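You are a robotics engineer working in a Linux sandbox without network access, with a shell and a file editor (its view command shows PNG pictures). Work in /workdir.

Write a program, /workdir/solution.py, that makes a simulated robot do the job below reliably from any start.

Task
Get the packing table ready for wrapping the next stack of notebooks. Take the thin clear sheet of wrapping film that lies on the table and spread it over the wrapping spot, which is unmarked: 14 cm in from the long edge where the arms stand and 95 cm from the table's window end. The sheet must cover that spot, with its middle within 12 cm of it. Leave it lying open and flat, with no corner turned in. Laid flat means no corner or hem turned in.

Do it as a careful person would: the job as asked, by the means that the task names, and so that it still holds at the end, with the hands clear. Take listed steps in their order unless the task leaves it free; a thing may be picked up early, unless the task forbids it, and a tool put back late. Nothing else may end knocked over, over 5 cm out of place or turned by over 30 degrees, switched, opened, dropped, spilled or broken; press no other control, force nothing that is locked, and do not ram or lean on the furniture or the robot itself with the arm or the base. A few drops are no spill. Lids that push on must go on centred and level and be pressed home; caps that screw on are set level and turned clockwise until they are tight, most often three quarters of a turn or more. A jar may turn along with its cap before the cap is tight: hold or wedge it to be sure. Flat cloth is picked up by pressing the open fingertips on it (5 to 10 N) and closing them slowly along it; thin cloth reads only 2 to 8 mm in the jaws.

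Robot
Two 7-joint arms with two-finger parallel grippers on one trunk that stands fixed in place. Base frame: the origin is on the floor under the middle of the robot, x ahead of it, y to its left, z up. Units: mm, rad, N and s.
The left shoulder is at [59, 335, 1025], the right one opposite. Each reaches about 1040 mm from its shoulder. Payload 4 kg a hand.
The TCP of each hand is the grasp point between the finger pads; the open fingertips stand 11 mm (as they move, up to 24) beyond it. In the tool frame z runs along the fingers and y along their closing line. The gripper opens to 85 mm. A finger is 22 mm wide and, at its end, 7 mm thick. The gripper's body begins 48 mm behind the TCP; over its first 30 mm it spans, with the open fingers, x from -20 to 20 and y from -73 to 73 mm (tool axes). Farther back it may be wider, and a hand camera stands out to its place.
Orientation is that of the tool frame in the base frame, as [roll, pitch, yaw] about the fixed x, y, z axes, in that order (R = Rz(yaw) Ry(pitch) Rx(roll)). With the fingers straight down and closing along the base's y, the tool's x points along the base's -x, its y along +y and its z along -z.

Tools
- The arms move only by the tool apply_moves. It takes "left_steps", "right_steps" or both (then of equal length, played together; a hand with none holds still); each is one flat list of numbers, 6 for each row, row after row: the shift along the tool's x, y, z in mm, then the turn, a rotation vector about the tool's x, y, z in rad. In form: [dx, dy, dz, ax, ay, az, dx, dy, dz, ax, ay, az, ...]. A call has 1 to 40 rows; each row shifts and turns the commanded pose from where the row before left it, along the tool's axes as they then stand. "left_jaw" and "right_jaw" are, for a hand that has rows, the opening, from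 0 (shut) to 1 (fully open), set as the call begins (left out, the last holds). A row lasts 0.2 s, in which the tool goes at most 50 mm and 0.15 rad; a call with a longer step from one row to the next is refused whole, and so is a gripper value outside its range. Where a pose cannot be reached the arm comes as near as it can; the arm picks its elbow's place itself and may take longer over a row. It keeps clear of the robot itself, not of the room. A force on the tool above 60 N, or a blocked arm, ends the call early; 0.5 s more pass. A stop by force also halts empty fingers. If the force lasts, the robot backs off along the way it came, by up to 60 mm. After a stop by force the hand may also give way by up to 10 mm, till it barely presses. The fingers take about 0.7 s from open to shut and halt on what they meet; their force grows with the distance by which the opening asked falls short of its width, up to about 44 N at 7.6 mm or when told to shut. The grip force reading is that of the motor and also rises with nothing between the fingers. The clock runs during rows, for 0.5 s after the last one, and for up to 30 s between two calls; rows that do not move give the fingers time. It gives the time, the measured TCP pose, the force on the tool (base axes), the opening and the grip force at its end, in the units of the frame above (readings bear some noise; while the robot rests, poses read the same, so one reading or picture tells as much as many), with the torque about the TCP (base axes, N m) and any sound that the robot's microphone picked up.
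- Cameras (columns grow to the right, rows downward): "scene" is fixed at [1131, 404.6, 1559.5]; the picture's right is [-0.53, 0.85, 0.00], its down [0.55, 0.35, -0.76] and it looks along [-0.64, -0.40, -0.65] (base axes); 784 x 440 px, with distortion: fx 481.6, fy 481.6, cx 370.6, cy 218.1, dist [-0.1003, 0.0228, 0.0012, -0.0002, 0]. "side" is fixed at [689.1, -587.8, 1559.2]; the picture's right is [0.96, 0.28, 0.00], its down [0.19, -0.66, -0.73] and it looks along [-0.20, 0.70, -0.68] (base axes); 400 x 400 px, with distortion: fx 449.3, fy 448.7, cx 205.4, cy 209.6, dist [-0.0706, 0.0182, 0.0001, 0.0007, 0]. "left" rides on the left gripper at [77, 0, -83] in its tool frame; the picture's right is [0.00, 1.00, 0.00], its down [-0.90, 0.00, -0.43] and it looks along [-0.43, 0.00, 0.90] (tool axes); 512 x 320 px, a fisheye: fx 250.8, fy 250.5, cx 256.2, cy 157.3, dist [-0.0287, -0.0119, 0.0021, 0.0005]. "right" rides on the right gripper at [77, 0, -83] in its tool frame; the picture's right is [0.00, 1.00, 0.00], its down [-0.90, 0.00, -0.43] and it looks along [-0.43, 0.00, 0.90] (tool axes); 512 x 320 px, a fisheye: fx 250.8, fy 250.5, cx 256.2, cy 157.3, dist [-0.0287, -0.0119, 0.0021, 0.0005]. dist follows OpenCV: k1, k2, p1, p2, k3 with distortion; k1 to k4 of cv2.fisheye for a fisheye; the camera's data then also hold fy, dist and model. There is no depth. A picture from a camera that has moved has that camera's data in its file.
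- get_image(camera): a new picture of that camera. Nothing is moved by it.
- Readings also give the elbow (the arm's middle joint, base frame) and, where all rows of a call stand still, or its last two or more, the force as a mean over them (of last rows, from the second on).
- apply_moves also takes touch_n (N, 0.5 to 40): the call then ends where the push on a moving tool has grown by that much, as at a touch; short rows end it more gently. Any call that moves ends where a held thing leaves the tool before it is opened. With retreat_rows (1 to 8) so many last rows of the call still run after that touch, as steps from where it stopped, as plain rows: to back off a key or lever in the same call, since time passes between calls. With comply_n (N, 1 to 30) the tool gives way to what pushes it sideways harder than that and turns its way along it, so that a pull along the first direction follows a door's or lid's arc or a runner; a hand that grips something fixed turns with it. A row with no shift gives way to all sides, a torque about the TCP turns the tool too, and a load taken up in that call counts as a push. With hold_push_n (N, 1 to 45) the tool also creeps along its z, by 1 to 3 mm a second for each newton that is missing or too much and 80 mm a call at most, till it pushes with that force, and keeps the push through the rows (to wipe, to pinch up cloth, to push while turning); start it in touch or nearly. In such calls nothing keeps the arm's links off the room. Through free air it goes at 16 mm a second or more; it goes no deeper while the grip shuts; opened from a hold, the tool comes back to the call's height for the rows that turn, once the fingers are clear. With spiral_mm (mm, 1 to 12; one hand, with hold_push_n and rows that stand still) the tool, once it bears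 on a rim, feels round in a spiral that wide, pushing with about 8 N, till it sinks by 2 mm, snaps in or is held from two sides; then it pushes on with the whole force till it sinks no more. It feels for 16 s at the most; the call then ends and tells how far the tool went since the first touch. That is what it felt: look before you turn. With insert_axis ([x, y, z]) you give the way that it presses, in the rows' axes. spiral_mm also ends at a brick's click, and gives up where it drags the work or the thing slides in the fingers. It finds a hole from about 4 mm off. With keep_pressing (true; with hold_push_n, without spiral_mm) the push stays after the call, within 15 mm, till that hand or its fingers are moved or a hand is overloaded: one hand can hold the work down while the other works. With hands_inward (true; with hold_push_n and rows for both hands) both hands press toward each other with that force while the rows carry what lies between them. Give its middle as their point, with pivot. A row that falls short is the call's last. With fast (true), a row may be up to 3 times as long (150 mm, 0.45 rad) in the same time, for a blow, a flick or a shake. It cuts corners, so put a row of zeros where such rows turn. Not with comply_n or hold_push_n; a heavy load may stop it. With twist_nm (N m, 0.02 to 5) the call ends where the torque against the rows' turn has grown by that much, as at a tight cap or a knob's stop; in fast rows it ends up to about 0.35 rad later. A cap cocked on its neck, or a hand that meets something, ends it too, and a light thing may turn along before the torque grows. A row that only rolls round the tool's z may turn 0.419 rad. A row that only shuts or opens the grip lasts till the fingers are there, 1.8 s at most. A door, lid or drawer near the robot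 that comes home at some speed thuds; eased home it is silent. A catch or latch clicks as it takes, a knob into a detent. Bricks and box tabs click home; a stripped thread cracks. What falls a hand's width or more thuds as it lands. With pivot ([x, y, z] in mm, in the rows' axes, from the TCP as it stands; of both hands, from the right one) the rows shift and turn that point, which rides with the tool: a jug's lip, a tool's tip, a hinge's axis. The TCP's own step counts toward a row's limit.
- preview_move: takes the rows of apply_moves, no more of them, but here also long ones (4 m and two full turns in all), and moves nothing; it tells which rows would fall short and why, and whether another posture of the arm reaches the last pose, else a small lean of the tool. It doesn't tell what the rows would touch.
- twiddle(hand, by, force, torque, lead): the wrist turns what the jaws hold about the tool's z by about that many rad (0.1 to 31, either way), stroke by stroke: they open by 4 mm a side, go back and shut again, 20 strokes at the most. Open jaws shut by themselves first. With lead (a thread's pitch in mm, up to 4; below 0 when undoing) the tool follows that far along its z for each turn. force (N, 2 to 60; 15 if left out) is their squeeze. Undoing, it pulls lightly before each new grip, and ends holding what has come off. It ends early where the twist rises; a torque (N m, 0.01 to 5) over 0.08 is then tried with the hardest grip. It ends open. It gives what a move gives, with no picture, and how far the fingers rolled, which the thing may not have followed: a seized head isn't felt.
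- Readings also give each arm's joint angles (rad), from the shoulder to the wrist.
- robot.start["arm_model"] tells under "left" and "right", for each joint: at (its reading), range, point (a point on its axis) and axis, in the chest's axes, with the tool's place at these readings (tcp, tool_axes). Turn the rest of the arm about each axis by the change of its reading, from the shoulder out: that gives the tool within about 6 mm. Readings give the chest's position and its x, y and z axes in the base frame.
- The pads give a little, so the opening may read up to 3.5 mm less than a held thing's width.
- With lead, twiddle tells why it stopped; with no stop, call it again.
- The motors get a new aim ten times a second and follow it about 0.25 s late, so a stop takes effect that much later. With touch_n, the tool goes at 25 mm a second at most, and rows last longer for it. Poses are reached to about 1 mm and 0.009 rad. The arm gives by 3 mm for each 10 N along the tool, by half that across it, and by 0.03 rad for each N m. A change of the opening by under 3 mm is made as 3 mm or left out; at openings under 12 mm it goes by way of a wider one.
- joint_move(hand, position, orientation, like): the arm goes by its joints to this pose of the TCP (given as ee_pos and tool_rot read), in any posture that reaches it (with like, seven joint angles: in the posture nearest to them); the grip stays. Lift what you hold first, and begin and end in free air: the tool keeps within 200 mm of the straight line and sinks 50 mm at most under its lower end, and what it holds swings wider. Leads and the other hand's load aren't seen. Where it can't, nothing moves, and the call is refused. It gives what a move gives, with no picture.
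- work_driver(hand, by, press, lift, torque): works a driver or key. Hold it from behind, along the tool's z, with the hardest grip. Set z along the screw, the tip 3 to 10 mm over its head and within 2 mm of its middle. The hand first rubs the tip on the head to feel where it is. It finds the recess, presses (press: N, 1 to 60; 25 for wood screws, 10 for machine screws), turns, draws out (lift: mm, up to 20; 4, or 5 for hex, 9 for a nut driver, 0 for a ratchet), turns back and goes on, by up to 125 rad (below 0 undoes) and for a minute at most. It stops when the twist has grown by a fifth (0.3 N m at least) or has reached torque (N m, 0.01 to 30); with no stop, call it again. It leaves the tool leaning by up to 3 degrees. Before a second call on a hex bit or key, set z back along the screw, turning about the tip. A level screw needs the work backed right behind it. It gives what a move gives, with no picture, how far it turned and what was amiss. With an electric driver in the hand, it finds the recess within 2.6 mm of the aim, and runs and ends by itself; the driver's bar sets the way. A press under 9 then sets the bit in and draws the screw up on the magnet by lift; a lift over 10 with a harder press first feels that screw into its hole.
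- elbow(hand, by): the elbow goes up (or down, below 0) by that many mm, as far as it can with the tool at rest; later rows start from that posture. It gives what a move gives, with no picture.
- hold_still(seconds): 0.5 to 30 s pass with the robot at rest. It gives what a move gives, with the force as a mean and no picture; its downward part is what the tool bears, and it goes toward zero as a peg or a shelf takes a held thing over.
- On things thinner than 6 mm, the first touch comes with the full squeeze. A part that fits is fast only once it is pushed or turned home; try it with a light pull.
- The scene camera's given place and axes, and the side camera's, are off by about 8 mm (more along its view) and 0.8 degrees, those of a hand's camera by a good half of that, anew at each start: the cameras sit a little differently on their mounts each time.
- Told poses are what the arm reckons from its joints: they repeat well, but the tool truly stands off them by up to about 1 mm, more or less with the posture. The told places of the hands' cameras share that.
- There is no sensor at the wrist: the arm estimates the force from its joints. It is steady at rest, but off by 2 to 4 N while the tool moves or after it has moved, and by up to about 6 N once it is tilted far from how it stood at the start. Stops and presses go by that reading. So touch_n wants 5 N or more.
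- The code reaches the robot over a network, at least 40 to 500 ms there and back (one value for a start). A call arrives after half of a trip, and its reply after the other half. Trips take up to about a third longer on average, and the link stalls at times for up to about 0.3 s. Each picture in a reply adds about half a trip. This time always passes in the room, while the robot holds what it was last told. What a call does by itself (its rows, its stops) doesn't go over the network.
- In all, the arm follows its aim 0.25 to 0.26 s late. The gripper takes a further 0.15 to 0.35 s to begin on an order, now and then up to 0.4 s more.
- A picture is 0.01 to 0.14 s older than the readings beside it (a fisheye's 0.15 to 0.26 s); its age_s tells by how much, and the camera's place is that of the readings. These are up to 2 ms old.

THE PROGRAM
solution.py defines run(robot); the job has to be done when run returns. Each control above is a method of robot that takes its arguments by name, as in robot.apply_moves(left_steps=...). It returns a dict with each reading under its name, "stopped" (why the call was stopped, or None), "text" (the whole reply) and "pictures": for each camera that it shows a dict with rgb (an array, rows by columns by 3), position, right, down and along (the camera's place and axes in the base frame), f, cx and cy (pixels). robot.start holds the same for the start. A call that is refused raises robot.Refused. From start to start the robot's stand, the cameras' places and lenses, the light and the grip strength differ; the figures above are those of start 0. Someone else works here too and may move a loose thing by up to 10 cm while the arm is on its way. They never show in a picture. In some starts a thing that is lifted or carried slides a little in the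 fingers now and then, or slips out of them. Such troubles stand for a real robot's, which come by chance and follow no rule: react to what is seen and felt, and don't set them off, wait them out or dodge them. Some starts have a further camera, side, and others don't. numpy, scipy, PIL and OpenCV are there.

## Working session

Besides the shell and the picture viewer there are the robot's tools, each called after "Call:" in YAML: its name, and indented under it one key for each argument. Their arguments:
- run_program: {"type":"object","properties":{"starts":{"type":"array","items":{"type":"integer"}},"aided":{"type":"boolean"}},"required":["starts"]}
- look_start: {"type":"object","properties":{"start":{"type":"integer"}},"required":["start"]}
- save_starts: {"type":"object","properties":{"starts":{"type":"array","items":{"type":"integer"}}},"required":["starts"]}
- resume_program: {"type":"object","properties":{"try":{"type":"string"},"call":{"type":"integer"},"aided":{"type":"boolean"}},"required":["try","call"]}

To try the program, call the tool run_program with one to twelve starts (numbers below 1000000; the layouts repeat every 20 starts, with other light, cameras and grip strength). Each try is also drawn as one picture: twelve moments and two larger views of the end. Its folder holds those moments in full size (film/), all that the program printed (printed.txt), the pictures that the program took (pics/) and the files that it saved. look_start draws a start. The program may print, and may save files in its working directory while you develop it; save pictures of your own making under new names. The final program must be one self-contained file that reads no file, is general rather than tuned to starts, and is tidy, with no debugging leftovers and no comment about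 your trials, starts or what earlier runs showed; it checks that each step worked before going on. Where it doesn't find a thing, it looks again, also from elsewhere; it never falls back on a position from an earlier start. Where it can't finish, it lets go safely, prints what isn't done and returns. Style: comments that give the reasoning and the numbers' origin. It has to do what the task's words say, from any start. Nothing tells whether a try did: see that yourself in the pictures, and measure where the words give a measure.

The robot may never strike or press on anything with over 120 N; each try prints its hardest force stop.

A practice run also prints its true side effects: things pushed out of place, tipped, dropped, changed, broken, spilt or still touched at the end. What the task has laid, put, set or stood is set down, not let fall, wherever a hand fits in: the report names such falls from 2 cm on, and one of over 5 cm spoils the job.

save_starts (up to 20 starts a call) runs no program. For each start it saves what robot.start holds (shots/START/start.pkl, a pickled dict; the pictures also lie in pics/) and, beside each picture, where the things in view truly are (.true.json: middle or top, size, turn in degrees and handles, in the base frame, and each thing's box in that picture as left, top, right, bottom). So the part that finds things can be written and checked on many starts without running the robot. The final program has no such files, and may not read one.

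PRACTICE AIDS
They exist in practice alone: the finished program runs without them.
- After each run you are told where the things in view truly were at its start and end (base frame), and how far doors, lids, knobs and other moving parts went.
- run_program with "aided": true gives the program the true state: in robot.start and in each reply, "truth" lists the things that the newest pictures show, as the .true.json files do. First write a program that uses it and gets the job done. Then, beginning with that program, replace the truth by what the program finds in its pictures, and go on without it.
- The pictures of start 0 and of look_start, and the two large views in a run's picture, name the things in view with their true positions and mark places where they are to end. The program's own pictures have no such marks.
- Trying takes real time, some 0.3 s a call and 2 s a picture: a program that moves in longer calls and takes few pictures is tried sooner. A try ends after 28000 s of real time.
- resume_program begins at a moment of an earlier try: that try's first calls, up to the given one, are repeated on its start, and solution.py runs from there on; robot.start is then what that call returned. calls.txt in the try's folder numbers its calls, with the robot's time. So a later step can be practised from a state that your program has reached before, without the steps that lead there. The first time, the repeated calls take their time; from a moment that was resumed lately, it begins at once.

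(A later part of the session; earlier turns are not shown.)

```bash
cd /workdir && ls runs | tail -30 && cat dev/core.py
```

```text
007_start3
008_start3
009_start3
010_start3
011_start3
012_start0
012_start1
012_start13
012_start15
012_start5
012_start8
014_start15
015_start100
015_start108
015_start113
016_start100
016_start105
016_start113
017_start101
017_start102
017_start103
017_start104
017_start106
017_start107
017_start109
017_start110
018_start22
018_start23
018_start24
018_start35
"""Take the sheet of wrapping film and spread it over the wrapping spot.

The left hand's camera finds the table's long edge and its window end, which give the spot, and
the sheet. A pinch from above would crease the film, so the left fingertips slide one hem out over
the table's edge; there the right hand takes it by its faces, lifts it, draws the sheet over the
spot and lays it down. Every step is followed by a look, and the next step is chosen from that.

Lengths are in mm, angles in rad. Places on the table are (depth, along): inward from the long
edge, and leftward from the window end, which is the end on the robot's left.
"""
from dataclasses import dataclass
from itertools import product

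import cv2
import numpy as np
from scipy import ndimage
from scipy.optimize import least_squares, minimize
from scipy.spatial.transform import Rotation

SPOT = np.array([140.0, -950.0])    # from the task
SPOT_TOLERANCE = 120.0              # from the task
SHEET = np.array([256.0, 334.0])    # the film as measured: across the table, along it
BENCH_HEIGHT = 900.0                # only a seed: the height is triangulated, and then felt
EDGE_ROUNDING = 3.0                 # a finger meets the table's edge this far outside its bright top

OPEN = 85.0                         # the grippers' widest opening

# Leaning the left hand by its camera's own tilt (asin 0.43) makes the camera look straight down.
LEAN = 0.45
LOOK_DEPTH, LOOK_HEIGHT = 135.0, 200.0      # from here both the edge and the far hem are in view
LOOK_ASIDE = 110.0                  # this far left of the sheet's middle, no finger hides a corner
LOOK_Y = (-30.0, 750.0)             # base y within which the left arm reaches that pose
PRESS_OPENING = 60.0                # fingertips this far apart also turn the sheet
PRESS_FORCE = 7.0                   # within the 5 to 10 N advised for cloth
PRESS_HEIGHT = 22.3                 # of the TCP over what those leaning fingertips touch

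OVERHANG = 32.0                     # the hem droops about 11 mm; from 45 on it hangs out of the jaws' way
GRIP_DEPTH = -37.0                  # shut fingertips stand 25 mm ahead: 12 clear of the table, 17 on the hem
GRIP_HEIGHT = 8.0                   # puts the sloping fingertips level with the table's top
GRIP_YAW, GRIP_SLOPE = 0.2, 0.25    # eases the right arm's reach and keeps its wrist above the table
GRIP_Y = (0.0, 300.0)               # base y between the right elbow's limit and the left arm's foot
HELD_OPENING = (0.5, 8.0)           # the film reads about 1.5 mm in the jaws, empty jaws read 0
LIFT = 30.0                         # clears the edge, yet a hem that slips out has no real fall
RELEASE_LIFT = 12.0                 # leaves just room for the lower finger, 7 mm thick, to open

# Elbow-up postures: an arm may start with its shoulder turned over, and then reaches too little.
POSTURE = {"left": [0.0, 0.3, 0.0, 1.5, 0.0, 0.9, 0.0], "right": [0.7, 0.4, -0.3, 2.2, 1.9, 1.0, -1.0]}

CELL = 2.0                          # of the maps of the table: under two pixels from the looking height
WARMTH_STEP = 0.005                 # a hem raises log(red / blue) by 0.01 to 0.045; noise is near 0.001
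FOLD_STEP = 0.02                    # two layers give about 0.04; a flat sheet shows up to 0.01
UP = np.array([0.0, 0.0, 1.0])
CORNERS = np.array([[-1, -1], [-1, 1], [1, 1], [1, -1]])


class Trouble(Exception):
    """The job cannot go on; the text says why."""


# ---------------------------------------------------------------- geometry

@dataclass
class Table:
    """A frame on the table's top, with its origin on the long edge."""
    origin: np.ndarray
    yaw: float

    @property
    def axes(self):
        """Rows: inward, leftward and up, in the base frame."""
        return Rotation.from_euler("z", self.yaw).as_matrix().T

    def point(self, depth, along, height=0.0):
        return self.origin + np.stack(np.broadcast_arrays(depth, along, height), -1) @ self.axes

    def place(self, point):
        return self.axes @ (np.asarray(point, float) - self.origin)

    def along_at(self, y, depth):
        """Where the line at this depth crosses this base y."""
        return (y - self.point(depth, 0.0)[1]) / self.axes[1, 1]


def turned(angle):
    return np.array([[np.cos(angle), -np.sin(angle)], [np.sin(angle), np.cos(angle)]])


@dataclass
class Sheet:
    """The film's rectangle on the table. The scale takes up the camera's error in height."""
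    middle: np.ndarray
    turn: float
    scale: float = 1.0

    def at(self, offset):
        """Table place of a point given from the sheet's middle, in the sheet's axes."""
        return self.middle + self.scale * np.asarray(offset) @ turned(self.turn).T

    def corners(self):
        return self.at(SHEET / 2 * CORNERS)

    def hems(self):
        """Points on the near, far, right and left hem, and each hem's inward normal."""
        normals = np.array([[1, 0], [-1, 0], [0, 1], [0, -1]])
        spread = np.linspace(-0.5, 0.5, 120)[:, None]
        points = [self.at(SHEET * (spread * abs(normal[::-1]) - normal / 2)) for normal in normals]
        return np.array(points), normals @ turned(self.turn).T

    def distance(self, other):
        return np.linalg.norm(self.middle - other.middle)


def fingers_down(yaw):
    """Tool axes with the fingers leaning away from the robot and closing along the table."""
    return Rotation.from_euler("xyz", [np.pi, -LEAN, yaw]).as_matrix()


def fingers_level(yaw, slope):
    """Tool axes with the fingers pointing at the table, a little downward, one above the other."""
    z = np.array([np.cos(yaw) * np.cos(slope), np.sin(yaw) * np.cos(slope), -np.sin(slope)])
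    x = np.array([-np.sin(yaw), np.cos(yaw), 0.0])
    return np.column_stack([x, np.cross(z, x), z])


# ---------------------------------------------------------------- seeing the table

def from_above(picture, table, depths, alongs):
    """A fisheye picture as a map of the table's plane, and which cells it shows."""
    ray = table.point(depths[:, None], alongs[None, :]) - np.asarray(picture["position"])
    x, y, z = (ray @ np.asarray(picture[axis]) for axis in ("right", "down", "along"))
    radius = np.hypot(x, y) + 1e-9
    angle = np.arctan2(radius, z)
    bent = angle * (1 + sum(k * angle ** (2 * i + 2) for i, k in enumerate(picture["dist"])))
    column = (picture["cx"] + picture["f"] * bent * x / radius).astype(np.float32)
    row = (picture["cy"] + picture["fy"] * bent * y / radius).astype(np.float32)
    rgb = cv2.GaussianBlur(picture["rgb"].astype(np.float32), (0, 0), 0.6)
    # The lens's image circle ends a little beyond 1 rad.
    shown = (angle < 1.0) & (column > 1) & (column < rgb.shape[1] - 2) & (row > 1) & (row < rgb.shape[0] - 2)
    return cv2.remap(rgb, column, row, cv2.INTER_LINEAR), shown


def edge_in(picture, table):
    """Points of the long edge, where the dark floor gives way to the bright top; or None."""
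    depth, along, _ = table.place(picture["position"])
    depths, alongs = depth + np.arange(-330.0, 200.0), along + np.arange(-330.0, 331.0, 4.0)
    rgb, shown = from_above(picture, table, depths, alongs)
    grey = rgb.mean(2)
    rise = ndimage.gaussian_filter1d(grey, 1.5, axis=0, order=1)
    inner, outer = np.roll(grey, -7, 0), np.roll(grey, 7, 0)
    i, j = np.nonzero((rise == ndimage.maximum_filter1d(rise, 15, axis=0))
                      & ndimage.minimum_filter1d(shown, 17, axis=0)
                      & (inner > 0.65 * np.percentile(grey[shown], 80)) & (outer < 0.7 * inner))
    # Fingers and things on the table have such outlines too, but none so long and straight.
    best = np.zeros(len(i), bool)
    for slope in np.arange(-0.35, 0.35, 0.005) if len(i) else ():
        offsets = np.round(i - slope * (alongs[j] - along)).astype(int)
        offsets -= offsets.min()
        on_line = abs(offsets - np.convolve(np.bincount(offsets), np.ones(3), "same").argmax()) <= 2
        best = max(best, on_line, key=np.sum)
    if best.sum() < 45:     # 18 cm of edge
        return None
    return table.point(depths[i[best]], alongs[j[best]])


def table_from(sightings):
    """The table's edge and height from (camera place, edge points) of several pictures.

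    Each edge point stands for a ray. Rays from over the edge and from farther in meet at the top's
    height; a weak pull to the seed height only matters as long as there is one picture.
    """
    cameras = np.vstack([np.tile(camera, (len(points), 1)) for camera, points in sightings])
    rays = np.vstack([points for _, points in sightings]) - cameras

    def misses(edge):
        x, yaw, height = edge
        drop = height - cameras[:, 2]
        hits = cameras + rays * (drop / rays[:, 2])[:, None]
        off_edge = (hits[:, 0] - x) * np.cos(yaw) + hits[:, 1] * np.sin(yaw)
        return np.append(off_edge / drop, 1e-3 * (height - BENCH_HEIGHT))

    x, yaw, height = least_squares(misses, [(cameras + rays)[0, 0], 0.0, BENCH_HEIGHT], x_scale=[1, 1e-3, 1]).x
    return Table(np.array([x - EDGE_ROUNDING, 0.0, height]), yaw)


def end_in(picture, table):
    """How far along the top ends, as a lasting fall in brightness right across it; or None."""
    along = table.place(picture["position"])[1]
    depths, alongs = np.arange(15.0, 340.0, 4.0), along + np.arange(-100.0, 400.0, CELL)
    rgb, shown = from_above(picture, table, depths, alongs)
    light = np.log(rgb.mean(2) + 10)
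    # 8 mm before each line, 8 mm behind it, and 30 mm behind it, past any thing's shadow.
    before, behind, beyond = light[:, :-19], light[:, 8:-11], light[:, 19:]
    ends = (shown[:, :-19] & shown[:, 19:] & (before > np.percentile(light[shown], 80) - 0.5)
            & (before - behind > 0.15) & (before - beyond > 0.15))
    share = ndimage.uniform_filter1d(ends.mean(0), 5)
    return alongs[share.argmax() + 4] if share.max() > 0.75 else None


def warmth_of(picture, table, depths, alongs):
    """Map of log(red / blue); the cells that show the top, bare or under film; and those with things."""
    rgb, shown = from_above(picture, table, depths, alongs)
    red, green, blue = np.moveaxis(np.log(rgb + 4), -1, 0)
    warmth, greenness, light = red - blue, green - (red + blue) / 2, (red + green + blue) / 3
    shown &= depths[:, None] > EDGE_ROUNDING + 2
    typical = shown & (light > np.percentile(light[shown], 70) - 0.3)

    def off(tone):
        return cv2.GaussianBlur(tone, (0, 0), 1.0) - np.median(tone[typical])

    # The limits are several times what the film or a soft shadow changes.
    top = shown & (abs(off(warmth)) < 0.12) & (abs(off(greenness)) < 0.06) & (off(light) > -0.45)
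    return warmth, top & (rgb[..., 0] < 250), shown & ~top


def aim_in(picture, table):
    """Where the sheet's middle should go: the spot, or left of it if a thing stands too near."""
    depths, alongs = np.arange(60.0, 240.0, CELL), SPOT[1] + np.arange(-240.0, 200.0, CELL)
    things = ndimage.binary_opening(warmth_of(picture, table, depths, alongs)[2], iterations=2).any(0)
    things &= alongs < table.place(picture["position"])[1] - 250    # nearer than that are the fingers
    wanted = alongs[things].max(initial=-np.inf) + SHEET[1] / 2 + 15
    return np.array([SPOT[0], np.clip(wanted, SPOT[1], SPOT[1] + SPOT_TOLERANCE - 25)])


# ---------------------------------------------------------------- seeing the film

class FilmMap:
    """Steps in warmth on the table's top, from one or more pictures.

    The film is clear, and in brightness it is lost among shadows and glints. But its haze takes a
    little blue out of the top, so that it shows as a slightly warmer rectangle with sharp hems.
    """

    def __init__(self, pictures, table):
        along = np.mean([table.place(picture["position"])[1] for picture in pictures])
        depths, alongs = np.arange(-260.0, 580.0, CELL), along + np.arange(-420.0, 420.0, CELL)
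        self.corner = np.array([depths[0], alongs[0]])
        steps, count = 0.0, 0
        blur = 1.5
        for picture in pictures:
            warmth, top, _ = warmth_of(picture, table, depths, alongs)
            good = ndimage.binary_erosion(top, iterations=2)
            cover = cv2.GaussianBlur(good.astype(np.float32), (0, 0), blur)
            smooth = cv2.GaussianBlur(np.where(good, warmth, 0), (0, 0), blur) / np.maximum(cover, 1e-3)
            step = np.array(np.gradient(smooth)) * blur * np.sqrt(2 * np.pi)    # a sharp one reads as its height
            known = ndimage.binary_erosion(cover > 0.5)
            # Steps well over any hem's height belong to glints, or to white things like the scale.
            known &= ~ndimage.binary_dilation(known & (np.hypot(*step) > 0.07), iterations=3)
            steps, count = steps + step * known, count + known
        self.steps, self.known = (steps / np.maximum(count, 1)).astype(np.float32), count > 0

    def across(self, lines, normals):
        """The step along the normal at each point of some lines, and whether that point is in view."""
        cells = np.moveaxis((lines - self.corner) / CELL, -1, 0)
        rise = sum(ndimage.map_coordinates(self.steps[k], cells, order=1) * normals[:, k, None] for k in (0, 1))
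        return rise, ndimage.map_coordinates(self.known, cells, order=0)

    def step_of(self, lines, normals, share):
        """The median step across each line; 0 for one with less than that share of it in view."""
        return np.array([np.median(rise[seen]) if seen.mean() > share else 0.0
                         for rise, seen in zip(*self.across(lines, normals))])

    def search(self):
        """The sheet, wherever it lies and however it is turned; or None."""
        size = self.known.shape[0]
        centre = np.full(2, (size - 1) / 2)
        across, lengthwise = np.round(SHEET / CELL / 2).astype(int)
        best, best_score = None, -np.inf
        for turn in np.radians(np.arange(-90.0, 90.0, 1.5)):
            spin = turned(turn)
            warp = np.column_stack([spin, centre - spin @ centre])[::-1][:, [1, 0, 2]]
            first, second = (cv2.warpAffine(self.steps[0] * axis[0] + self.steps[1] * axis[1], warp, (size, size),
                                            flags=cv2.INTER_LINEAR | cv2.WARP_INVERSE_MAP)
                             for axis in spin.T.astype(np.float32))
            # Each hem's vote levels off, so that one strong line cannot beat three or four faint ones.
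            first = np.tanh(cv2.blur(first, (2 * lengthwise, 3)) / (2 * WARMTH_STEP))
            second = np.tanh(cv2.blur(second, (3, 2 * across)) / (2 * WARMTH_STEP))
            score = (np.roll(first, across, 0) - np.roll(first, -across, 0)
< truncated lines 309-336 >
... 0], [0, b], 30))))
            normals.append(turned(sheet.turn) @ (-side * [b, a]) / np.hypot(a, b))
        return self.step_of(np.array(lines), np.array(normals), share=0.6).max()


# ---------------------------------------------------------------- moving

class Hand:
    """One arm, moved along straight lines in the base frame."""

    def __init__(self, robot, side):
        self.robot, self.side, self.reply = robot, side, robot.start

    @property
    def position(self):
        return np.array(self.reply[f"{self.side}_ee_pos"], float)

    @property
    def axes(self):
        return Rotation.from_euler("xyz", self.reply[f"{self.side}_tool_rot"]).as_matrix()

    @property
    def opening(self):
        return self.reply[f"{self.side}_opening"]

    def play(self, rows, opening=None, **options):
        """Plays rows, 40 to a call, and tells why they were stopped, if they were."""
        if opening is not None:
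            options[f"{self.side}_jaw"] = opening / OPEN
        for first in range(0, len(rows), 40):
            options[f"{self.side}_steps"] = np.ravel(rows[first:first + 40]).tolist()
            self.reply = self.robot.apply_moves(**options)
            if self.reply["stopped"]:
                return self.reply["stopped"]
        return None

    def try_move(self, position, axes=None, step=40.0, **options):
        now = self.axes
        shift = position - self.position
        turn = Rotation.from_matrix(now.T @ (now if axes is None else axes)).as_rotvec()
        count = int(max(1, np.ceil(np.linalg.norm(shift) / step), np.ceil(np.linalg.norm(turn) / 0.13)))
        rows = []
        for _ in range(count):
            rows.append(np.concatenate([now.T @ shift, turn]) / count)
            now = now @ Rotation.from_rotvec(turn / count).as_matrix()
        return self.play(rows, **options)

    def move(self, position, axes=None, within=5.0, **options):
        """Like try_move, but the hand has to arrive."""
        stopped = self.try_move(position, axes, **options)
        if stopped or np.linalg.norm(self.position - position) > within:
            raise Trouble(f"the {self.side} hand did not get to {np.round(position)} ({stopped or 'out of reach'})")

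    def wait(self, **options):
        """Three rows at rest, which give the fingers or a press their time."""
        return self.play(np.zeros((3, 6)), **options)

    def take_posture(self, position, axes):
        """Goes to a pose in the working posture, by way of a place near it if the direct way is refused."""
        orientation = Rotation.from_matrix(axes).as_euler("xyz").tolist()
        for detour in ([0, 0, 0], [0, 0, 80], [60, 0, 120], [-60, 0, 60], [0, 80, 100], [0, -80, 100]):
            try:
                self.reply = self.robot.joint_move(hand=self.side, position=(position + detour).tolist(),
                                                   orientation=orientation, like=POSTURE[self.side])
                break
            except self.robot.Refused:
                continue
        if np.linalg.norm(self.position - position) > 5:
            self.move(position, axes)


class Job:
    def __init__(self, robot):
        self.robot = robot
        self.left, self.right = Hand(robot, "left"), Hand(robot, "right")
        self.table = Table(np.array([0.0, 0.0, BENCH_HEIGHT]), 0.0)
        self.felt_height = 0.0      # of the top over the camera's plane; the fingers go by this
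        self.aim = SPOT
        # The right hand waits short of the table, out of the left one's way.
        self.rest = np.array([400.0, -130.0, 1080.0]), fingers_level(GRIP_YAW, 0.7)

    def point(self, place, height):
        return self.table.point(place[0], place[1], self.felt_height + height)

    # ------------------------------------------------------------ looking

    def picture(self):
        return self.robot.get_image(camera="left")["pictures"]["left"]

    def look(self, along, depth=LOOK_DEPTH, height=LOOK_HEIGHT):
        """A picture from over this place. The fingers are open: shut, their links hide the edge."""
        along = np.clip(along, *(self.table.along_at(y, depth) for y in LOOK_Y))
        self.left.move(self.point((depth, along), height), fingers_down(self.table.yaw), within=60.0, opening=OPEN)
        return self.picture()

    def survey(self):
        """Follows the long edge to the window end, sets the table's frame and returns the pictures."""
        sightings, pictures = [], []

        def sight(picture):
            pictures.append(picture)
            points = edge_in(picture, self.table)
            if points is not None:
                sightings.append((np.asarray(picture["position"], float), points))
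                self.table = table_from(sightings)
            return points

        # Ahead of the left shoulder, at about the height at which the hands start.
        self.left.take_posture(np.array([560.0, 330.0, 1120.0]), fingers_down(0.0))
        for x, y in ((560.0, 330.0), (660.0, 250.0), (460.0, 250.0)):
            self.left.move(np.array([x, y, 1120.0]), fingers_down(0.0), opening=OPEN)
            if sight(self.picture()) is not None:
                break
        else:
            raise Trouble("the table's long edge was not found")

        along = self.table.along_at(480.0, LOOK_DEPTH)
        for attempt in range(6):
            picture = self.look(along, LOOK_DEPTH - 15 * attempt)
            points = sight(picture)
            end = end_in(picture, self.table)
            if end is not None and end - along < 330:       # farther off, it is seen too obliquely
                break
            if points is not None:      # never beyond where the table was seen: a wall follows it
                along = max(self.table.place(point)[1] for point in points) - 130
        else:
            raise Trouble("the table's window end was not found")

        # A last sighting over the spot makes the edge true where the right hand will work.
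        corner = self.table.point(0.0, end)
        sight(self.look(end + SPOT[1] + LOOK_ASIDE))
        self.table.origin = self.table.point(0.0, self.table.place(corner)[1])
        self.aim = aim_in(pictures[-1], self.table)
        return pictures

    def find_sheet(self, guess):
        """Looks for the sheet from over it: first at the guess, then all along the table."""
        near = [guess.middle[1] + aside for aside in (LOOK_ASIDE, 0.0, -LOOK_ASIDE)] if guess else []
        pictures = []
        for along in near + list(np.arange(-350.0, -1100.0, -140.0)):
            pictures = pictures[-2:] + [self.look(along)]
            sheet = FilmMap(pictures[-1:], self.table).search()
            # A faint sheet may stand out only in several pictures together, or only by two hems.
            if sheet is None and len(pictures) > 1:
                together = FilmMap(pictures, self.table)
                sheet = together.search() or guess and together.fit(guess, hems_needed=2)
            if sheet is None:
                continue
            if abs(sheet.middle[1] - along) > 2 * LOOK_ASIDE:
                sheet = FilmMap([self.look(sheet.middle[1] + LOOK_ASIDE)], self.table).search() or sheet
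            return sheet
        raise Trouble("the sheet of film was not found")

    def lies_open(self, sheet):
        """Glints can pass for a fold, but unlike a fold they move with the point of view."""
        views = (FilmMap([self.look(sheet.middle[1] + LOOK_ASIDE + shift)], self.table) for shift in (0, 50, -40))
        return any(view.fold(sheet) < FOLD_STEP for view in views)

    # ------------------------------------------------------------ handling the film

    def slide(self, sheet, places, check):
        """Slides the sheet's middle through these places, squaring it. Tells where it should now be."""
        hand = self.left
        # Near the middle nothing buckles; but stay on the table, and within the arm's reach.
        contact = np.array([np.clip(sheet.middle[0] + 10, 70, 190), sheet.middle[1]])
        before, after = (fingers_down(self.table.yaw + sign * sheet.turn / 2) for sign in (1, -1))
        press = {"hold_push_n": PRESS_FORCE, "insert_axis": (before.T @ -UP).tolist()}
        # The camera may misjudge the top's height by 20 mm, and the force reading drifts by up to 4 N.
        hand.move(self.point(contact, PRESS_HEIGHT + 45), before, opening=PRESS_OPENING)
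        touched = hand.try_move(self.point(contact, PRESS_HEIGHT - 35), step=3.0, touch_n=5.0)
        if not touched or hand.wait(**press):
            raise Trouble("the fingertips did not come to rest on the film")

        # Someone may have moved the sheet since it was seen; now it is pinned, so look once more.
        pinned = FilmMap([self.picture()], self.table).fit(sheet, hems_needed=2) if check else sheet
        if pinned is not None and pinned.distance(sheet) < 12:
            depth, along, height = self.table.place(hand.position)
            offset = turned(-sheet.turn) @ ([depth, along] - sheet.middle)
            for place in places:
                hand.move(self.table.point(*(place + offset), height), after, step=10.0, within=10.0, **press)
            sheet = Sheet(places[-1], 0.0)
        self.felt_height = self.table.place(hand.position)[2] - PRESS_HEIGHT
        hand.move(hand.position + 30 * UP, step=6.0, within=15.0)   # the arm's give takes back some mm
        return sheet

    def grip_offset(self):
        """From the middle of the hem to where it is gripped: left of it where the arm needs that."""
        return np.clip(self.table.along_at(GRIP_Y[0], 0.0) - self.aim[1], 0.0, SHEET[1] / 2 - 50)

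    def taking_place(self, sheet):
        """The nearest place for the sheet's middle at which the right hand can take the hem."""
        limits = (self.table.along_at(y, GRIP_DEPTH) - self.grip_offset() for y in GRIP_Y)
        return np.array([sheet.scale * SHEET[0] / 2 - OVERHANG, np.clip(sheet.middle[1], *limits)])

    def holds_film(self):
        return HELD_OPENING[0] < self.right.opening < HELD_OPENING[1]

    def take_and_lay(self, sheet):
        """Takes the overhanging hem and lays the sheet on the aim. Tells where it should now be."""
        hand = self.right
        grip = np.array([GRIP_DEPTH, sheet.middle[1] + self.grip_offset()])
        level = fingers_level(self.table.yaw + GRIP_YAW, GRIP_SLOPE)
        self.left.move(self.point((100.0, self.table.along_at(560.0, 100.0)), 230.0))
        hand.move(self.point(grip - [45, 0], 130.0), fingers_level(self.table.yaw + GRIP_YAW, 0.4), within=15.0)
        # Come in a little low, and rise while shutting: the lower finger scoops up the drooping hem.
        hand.move(self.point(grip - [40, 0], GRIP_HEIGHT - 5), level, step=20.0)
        hand.move(self.point(grip, GRIP_HEIGHT - 5), level, step=8.0)
        hand.try_move(self.point(grip, GRIP_HEIGHT), level, step=1.0, opening=0.0)
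        hand.wait()

        laid = grip + self.aim - sheet.middle
        for place, lift, step in ((grip, LIFT, 5.0), (laid, LIFT, 12.0), (laid, RELEASE_LIFT, 4.0)):
            if not self.holds_film() or hand.try_move(self.point(place, GRIP_HEIGHT + lift), level, step=step):
                break
        drawn = self.table.place(hand.position)[:2] - grip
        self.let_go()
        return Sheet(sheet.middle + drawn, sheet.turn)

    def let_go(self):
        """Lowers the right hand to the table, draws it off the hem and takes it to its rest."""
        hand = self.right
        depth, along, height = self.table.place(hand.position)
        height = min(height - self.felt_height, GRIP_HEIGHT + RELEASE_LIFT)
        hand.try_move(self.point((depth, along), height), step=4.0)
        hand.wait(opening=10.0 if hand.opening < 15 else OPEN)     # wide only off the table, on a miss
        # Back by more than the hem lies in the jaws, and only then up.
        hand.move(self.point((depth - 40, along), height), step=5.0, within=15.0)
        hand.move(self.point((depth - 40, along), 110.0), fingers_level(self.table.yaw + GRIP_YAW, 0.5), within=25.0)
        hand.move(*self.rest, opening=OPEN, within=25.0)

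    # ------------------------------------------------------------ the whole job

    def lies_right(self, sheet):
        """Near the aim, square, and with no corner out over the table's edge."""
        return (np.linalg.norm(sheet.middle - self.aim) < 20 and abs(sheet.turn) < 0.05
                and sheet.corners()[:, 0].min() > 2)

    def do(self):
        self.right.take_posture(*self.rest)
        guess = FilmMap(self.survey(), self.table).search()
        takes, carried, last = 0, False, None
        for look in range(14):
            sheet = self.find_sheet(guess)
            # A sheet that is seen twice in one place has not been moved, whatever a close look says.
            check, last = last is None or sheet.distance(last) > 5, sheet
            to_go = np.linalg.norm(sheet.middle - self.aim)
            taking = self.taking_place(sheet)
            if carried and self.lies_right(sheet):
                if not self.lies_open(sheet):
                    raise Trouble("the sheet is on the spot, but a corner of it seems to be turned in")
                return sheet
            if (carried and to_go < 80) or takes >= 4:
                guess, carried = self.slide(sheet, [self.aim], check), True
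            # The first step is always a slide, as that also feels the top's height for the grip.
            elif look > 0 and (abs(sheet.middle - taking) < [6, 25]).all() and abs(sheet.turn) < 0.04:
                guess = self.take_and_lay(sheet)
                takes, carried = takes + 1, guess.distance(sheet) > 20
            else:
                # First into the free lane by the edge, so that the far hem passes the notebooks.
                lane = np.array([min(sheet.middle[0], SPOT[0]), sheet.middle[1]])
                guess = self.slide(sheet, [lane, taking], check)
        raise Trouble("the sheet could not be brought to lie square on the spot")

    def clear_hands(self):
        """Takes both hands off the film, from wherever they are."""
        if self.table.place(self.right.position)[2] < 80:
            self.let_go()
        depth, along, height = self.table.place(self.left.position)
        if height < LOOK_HEIGHT - 10:
            self.left.move(self.point((depth, along), LOOK_HEIGHT), step=20.0, within=60.0)
        self.left.move(np.array([500.0, 330.0, 1150.0]), opening=OPEN, within=60.0)


def run(robot):
    job = Job(robot)
    try:
        sheet = job.do()
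        print(f"The sheet lies open and flat, its middle {np.linalg.norm(sheet.middle - SPOT):.0f} mm from the spot.")
    except (Trouble, robot.Refused) as trouble:
        print(f"Not done: the film is not known to lie flat on the spot, because {trouble}.")
    try:
        job.clear_hands()
    except (Trouble, robot.Refused) as trouble:
        print(f"Not done: the hands are not back in their places, because {trouble}.")
```

```bash
cd /workdir && cat dev/inj.py dev/dbg.py; cat runs/018_start22/log.txt; cat runs/018_start22/printed.txt; ls runs/018_start22 runs/018_start22/pics
```

```text
# ---- dev fault injection
_KEYS={(318.6, 200.5, 1223.0): 'inward', (308.9, 214.9, 1227.1): 'outward', (309.7, 213.8, 1205.5): 'before_grip', (411.2, 206.8, 1168.5): 'slip_mid', (369.0, 273.9, 1164.5): 'slip_lift', (345.0, 151.5, 1164.1): 'after_lay', (335.7, 313.2, 1216.2): 'left', (412.4, 203.2, 1136.9): 'inward', (346.5, 145.4, 1161.8): 'slip_late'}
_st={'n':0,'done':False}
def _secret(job,sheet,d,turn):
    felt=job.felt_height; _L('>>> moving film',d,turn)
    job.slide(Sheet(sheet.middle,-turn),[sheet.middle+d],False); job.felt_height=felt
    job.look(sheet.middle[1]+110); _st['done']=True
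_find=Job.find_sheet
def _find2(job,guess):
    sc=_KEYS.get(tuple(job.robot.start['left_ee_pos'])); _st['sc']=sc; _st['n']+=1
    if sc=='after_lay' and _st['n']==3: _secret(job,guess,np.array([-30.,90.]),-0.15)
    sheet=_find(job,guess)
    if _st['n']==1:
        if sc=='inward': _secret(job,sheet,np.array([80.,60.]),0.25)
        if sc=='outward': _secret(job,sheet,np.array([-95.,-20.]),-0.1)
        if sc=='left': _secret(job,sheet,np.array([-10.,100.]),0.0)
    if _st['n']==2 and sc=='before_grip': _secret(job,sheet,np.array([50.,60.]),0.0)
    return sheet
Job.find_sheet=_find2
_try=Hand.try_move
def _try2(h,position,axes=None,step=40.0,**k):
    sc=_st.get('sc')
    if h.side=='right' and not _st['done'] and h.opening<8 and (sc,step) in (('slip_mid',12.0),('slip_late',12.0),('slip_lift',5.0)):
        _st['done']=True; _L('>>> slip')
        _try(h,h.position+(position-h.position)*{'slip_mid':0.4,'slip_late':0.85,'slip_lift':0.9}[sc],axes,step=step)
        p=h.position; h.wait(opening=10.0); _try(h,p-35*h.axes[:,2]*[1,1,0],step=8); h.wait(opening=0.0); _try(h,p,step=8)
        return 'the held thing left the tool'
    return _try(h,position,axes,step=step,**k)
Hand.try_move=_try2


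# ---- dev logging
np.set_printoptions(precision=1, suppress=True, linewidth=200)
_log = open('log.txt', 'w')
def _L(*a): print(*a, file=_log, flush=True)
def _wrap(cls, name, show):
    f = getattr(cls, name)
    def g(self, *a, **k):
        r = f(self, *a, **k); show(self, r, *a, **k); return r
    setattr(cls, name, g)
def _sh(s): return s and '(%.1f %.1f) %.1fdeg sc%.3f' % (*s.middle, np.degrees(s.turn), s.scale)
def _fit(self, r, guess, hems_needed):
    rise, v = self.across(*(r or guess).hems())
    _L('   fit', hems_needed, _sh(r), (1000*rise.sum(1)/np.maximum(v.sum(1), 1)).round(), v.mean(1))
_wrap(FilmMap, 'fit', _fit)
_wrap(Job, 'survey', lambda s, r: _L('survey', len(r), s.table.origin, '%.2f' % np.degrees(s.table.yaw), 'spot', s.table.point(*SPOT), 'aim', s.aim))
_wrap(Job, 'find_sheet', lambda s, r, g: _L('found', _sh(r), 'base', s.table.point(*r.middle), 't', s.left.reply['time_s']))
_wrap(Job, 'slide', lambda s, r, *a: _L('slid', _sh(r), 'felt z %.1f' % (s.table.origin[2]+s.felt_height)))
_wrap(Job, 'take_and_lay', lambda s, r, *a: _L('laid', _sh(r)))
_wrap(Job, 'holds_film', lambda s, r: _L('   holds', r, s.right.opening, s.right.reply['right_force'], s.right.reply['right_joint angles']))
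_wrap(Hand, 'take_posture', lambda s, r, *a: _L('posture', s.side, s.reply[s.side+'_joint angles']))
def _play(s, r, rows, opening=None, **k):
    if r and 'touch_n' not in k: _L('   STOP', s.side, r)
    for l in s.reply['text'].split('\n'):
        if any(w in l for w in ('reach', 'sound', 'slip', 'left the', 'short')): _L('   !', s.side, s.position, l[:200])
_wrap(Hand, 'play', _play)
_wrap(FilmMap, 'fold', lambda s, r, *a: _L('   fold %.0f' % (1000*r)))
def _mv(s, r, position, *a, **k):
    if np.linalg.norm(s.position-position) > 2.5 and 'touch_n' not in k: _L('   miss', s.side, position, s.position-position, list(k))
_wrap(Hand, 'try_move', _mv)
posture right [1.133, -0.209, 0.148, 2.299, 1.11, 0.677, 0.016]
posture left [-0.15, 0.133, -0.168, 1.58, 0.033, 0.977, -0.023]
survey 4 [480.5 938.1 908.3] 1.74 spot [649.3  -7.2 908.3] aim [ 140. -950.]
   fit 3 (162.5 -558.0) -2.0deg sc1.001 [28. 21. 21. 24.] [1. 1. 1. 1.]
   fit 3 (162.4 -558.4) -2.1deg sc1.000 [29. 22. 19. 27.] [0.7 0.9 1.  1. ]
found (162.4 -558.4) -2.1deg sc1.000 base [659.8 384.9 908.3] t 29.7
>>> moving film [-95. -20.] -0.1
   miss left [669.8 385.2 975.6] [-0.5  2.4 -0.6] ['step', 'opening']
   miss left [577.7 362.8 952.2] [-1.4 -1.5 -5.9] ['step']
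slid (67.4 -578.4) 0.0deg sc1.000 felt z 899.9
   fit 2 None [ 0.  0. -2. -0.] [0.  0.7 0.6 0.6]
   miss left [669.4 386.  951.8] [-1.1 -0.1 -4.3] ['step']
slid (162.4 -558.4) -2.1deg sc1.000 felt z 899.5
   fit 3 None [ 3.  0.  1. 29.] [0.9 0.  0.2 0.3]
   fit 3 None [ 0. 10.  0. 23.] [0.  0.2 0.  0.4]
   fit 3 None [ 4.  0.  6. 28.] [0.8 0.  0.6 0.1]
   fit 2 None [-2.  1. -1. -0.] [1. 1. 1. 1.]
   fit 3 None [0. 1. 7. 0.] [0.  0.8 0.6 0. ]
   fit 3 None [ 0.  9.  0. 15.] [0.  0.3 0.  0.6]
   fit 2 None [-2.  1. -1. -0.] [1. 1. 1. 1.]
   fit 3 None [ 31.   2. -10.  15.] [0.6 1.  0.1 0.8]
   fit 3 None [ 0.  4.  0. 19.] [0.  0.8 0.  0.3]
   fit 2 None [-1.  1. -1. -0.] [1. 1. 1. 1.]
   fit 3 None [ 0. -3.  0. 25.] [0.  0.  0.  0.5]
   fit 3 None [ 0. 10.  0. 17.] [0.  0.1 0.  0.5]
   fit 2 None [-1.  0. -1. -0.] [1. 1. 1. 1.]
   fit 3 None [1. 8. 0. 2.] [0.2 0.4 0.  1. ]
   fit 3 None [ 0.  9.  0. 22.] [0.  0.1 0.  0.5]
   fit 2 None [-2.  0. -2.  0.] [1. 1. 1. 1.]
   fit 3 None [0. 4. 9. 0.] [0.  0.3 0.5 0. ]
   fit 3 None [1. 5. 0. 2.] [0.3 0.5 0.  1. ]
   fit 2 None [-3.  1. -1.  0.] [1. 1. 1. 1.]
   fit 3 None [ 0.  4. 10.  0.] [0.  0.2 0.6 0. ]
   fit 3 None [0. 9. 0. 3.] [0.  0.6 0.  0.2]
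   fit 2 None [-3.  1. -1.  0.] [1. 1. 1. 1.]
   fit 3 None [-5.  7. 13.  1.] [0.  1.  0.5 1. ]
   fit 3 None [ 0. 10.  0.  4.] [0.  0.7 0.  0.2]
   fit 2 None [-2.  0. -1.  0.] [0.7 0.8 1.  0. ]
Not done: the film is not known to lie flat on the spot, because the sheet of film was not found.
runs/018_start22:
calls.txt
film
film.png
log.txt
pics
printed.txt
solution.py

runs/018_start22/pics:
000_left.json
000_left.png
000_right.json
000_right.png
000_scene.json
000_scene.png
000_side.json
000_side.png
006_left.json
006_left.png
008_left.json
008_left.png
011_left.json
011_left.png
013_left.json
013_left.png
016_left.json
016_left.png
025_left.json
025_left.png
031_left.json
031_left.png
034_left.json
034_left.png
036_left.json
036_left.png
039_left.json
039_left.png
041_left.json
041_left.png
044_left.json
044_left.png
046_left.json
046_left.png
048_left.json
048_left.png
051_left.json
051_left.png
053_left.json
053_left.png
```

```bash
cd /workdir && cat runs/018_start22/calls.txt | cut -c1-220; cat dev/pm.py; python dev/pm.py runs/018_start22 2>&1 | tail -3; sed -n 300,342p dev/core.py
```

```text
1 8.0 s joint_move
2 16.1 s joint_move
3 16.9 s apply_moves
4 17.0 s get_image
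5 19.4 s apply_moves
6 19.4 s get_image
7 21.4 s apply_moves
8 21.5 s get_image
9 25.9 s apply_moves
10 25.9 s get_image
11 29.7 s apply_moves
12 29.8 s get_image
13 32.4 s apply_moves
14 37.0 s apply_moves
15 38.2 s apply_moves
16 40.8 s apply_moves
17 43.1 s apply_moves
18 45.6 s apply_moves
19 45.7 s get_image
20 48.2 s apply_moves
21 53.0 s apply_moves
22 54.2 s apply_moves
23 54.2 s get_image
24 55.9 s apply_moves
25 57.6 s apply_moves
26 57.7 s get_image
27 59.2 s apply_moves
28 59.2 s get_image
29 61.0 s apply_moves
30 61.1 s get_image
31 63.9 s apply_moves
32 64.0 s get_image
33 66.0 s apply_moves
34 66.1 s get_image
35 68.2 s apply_moves
36 68.2 s get_image
37 70.2 s apply_moves
38 70.3 s get_image
39 72.7 s apply_moves
40 72.7 s get_image
41 74.4 s apply_moves
42 74.5 s get_image
43 78.5 s apply_moves
import sys,glob,cv2,numpy as np
d=sys.argv[1]; ncol=int(sys.argv[2]) if len(sys.argv)>2 else 3
ims=[]
for f in sorted(glob.glob(f'/workdir/runs/{d}/pics/*_left.png'))[1:]:
    im=cv2.imread(f); cv2.putText(im,f.split('/')[-1][:3],(5,15),0,0.5,(0,0,255),1); ims.append(im)
rows=[np.hstack(ims[i:i+ncol]) for i in range(0,len(ims),ncol)]
W=max(r.shape[1] for r in rows)
cv2.imwrite('/workdir/dev/a.png',np.vstack([np.pad(r,((0,0),(0,W-r.shape[1]),(0,0))) for r in rows]))
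  File "/workdir/dev/pm.py", line 7, in <module>
    W=max(r.shape[1] for r in rows)
ValueError: max() iterable argument is empty

    def fold(self, sheet):
        """The highest step across a corner. One that is turned in is bare, with two layers behind it."""
        lines, normals = [], []
        for side, a, b in product(CORNERS, *[np.arange(30.0, 130.0, 6.0)] * 2):
            lines.append(sheet.at(side * (SHEET / 2 - np.linspace([a, 0], [0, b], 30))))
            normals.append(turned(sheet.turn) @ (-side * [b, a]) / np.hypot(a, b))
        return self.step_of(np.array(lines), np.array(normals), share=0.6).max()


# ---------------------------------------------------------------- moving

class Hand:
    """One arm, moved along straight lines in the base frame."""

    def __init__(self, robot, side):
        self.robot, self.side, self.reply = robot, side, robot.start

    @property
    def position(self):
        return np.array(self.reply[f"{self.side}_ee_pos"], float)

    @property
    def axes(self):
        return Rotation.from_euler("xyz", self.reply[f"{self.side}_tool_rot"]).as_matrix()

    @property
    def opening(self):
        return self.reply[f"{self.side}_opening"]

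    def play(self, rows, opening=None, **options):
        """Plays rows, 40 to a call, and tells why they were stopped, if they were."""
        if opening is not None:
            options[f"{self.side}_jaw"] = opening / OPEN
        for first in range(0, len(rows), 40):
            options[f"{self.side}_steps"] = np.ravel(rows[first:first + 40]).tolist()
            self.reply = self.robot.apply_moves(**options)
            if self.reply["stopped"]:
                return self.reply["stopped"]
        return None

    def try_move(self, position, axes=None, step=40.0, **options):
        now = self.axes
```

View /workdir/runs/018_start22/film.png

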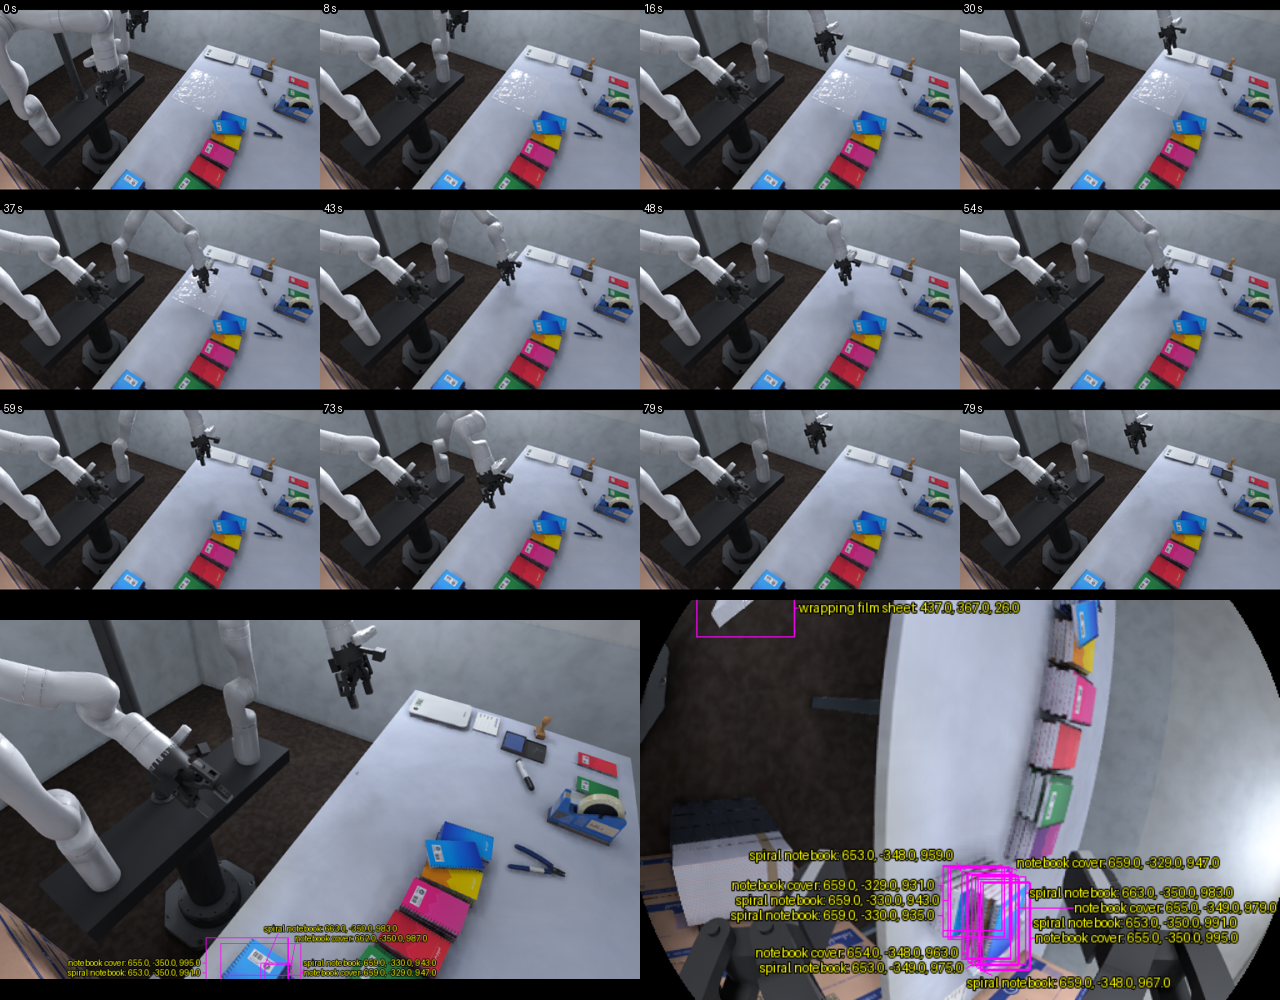

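```bash
cd /workdir && python dev/pm.py 018_start22 3 && python -c "
import cv2
im=cv2.imread('dev/a.png'); print(im.shape); cv2.imwrite('dev/a.png', im[320:960])"
```

```text
(1920, 1536, 3)
```

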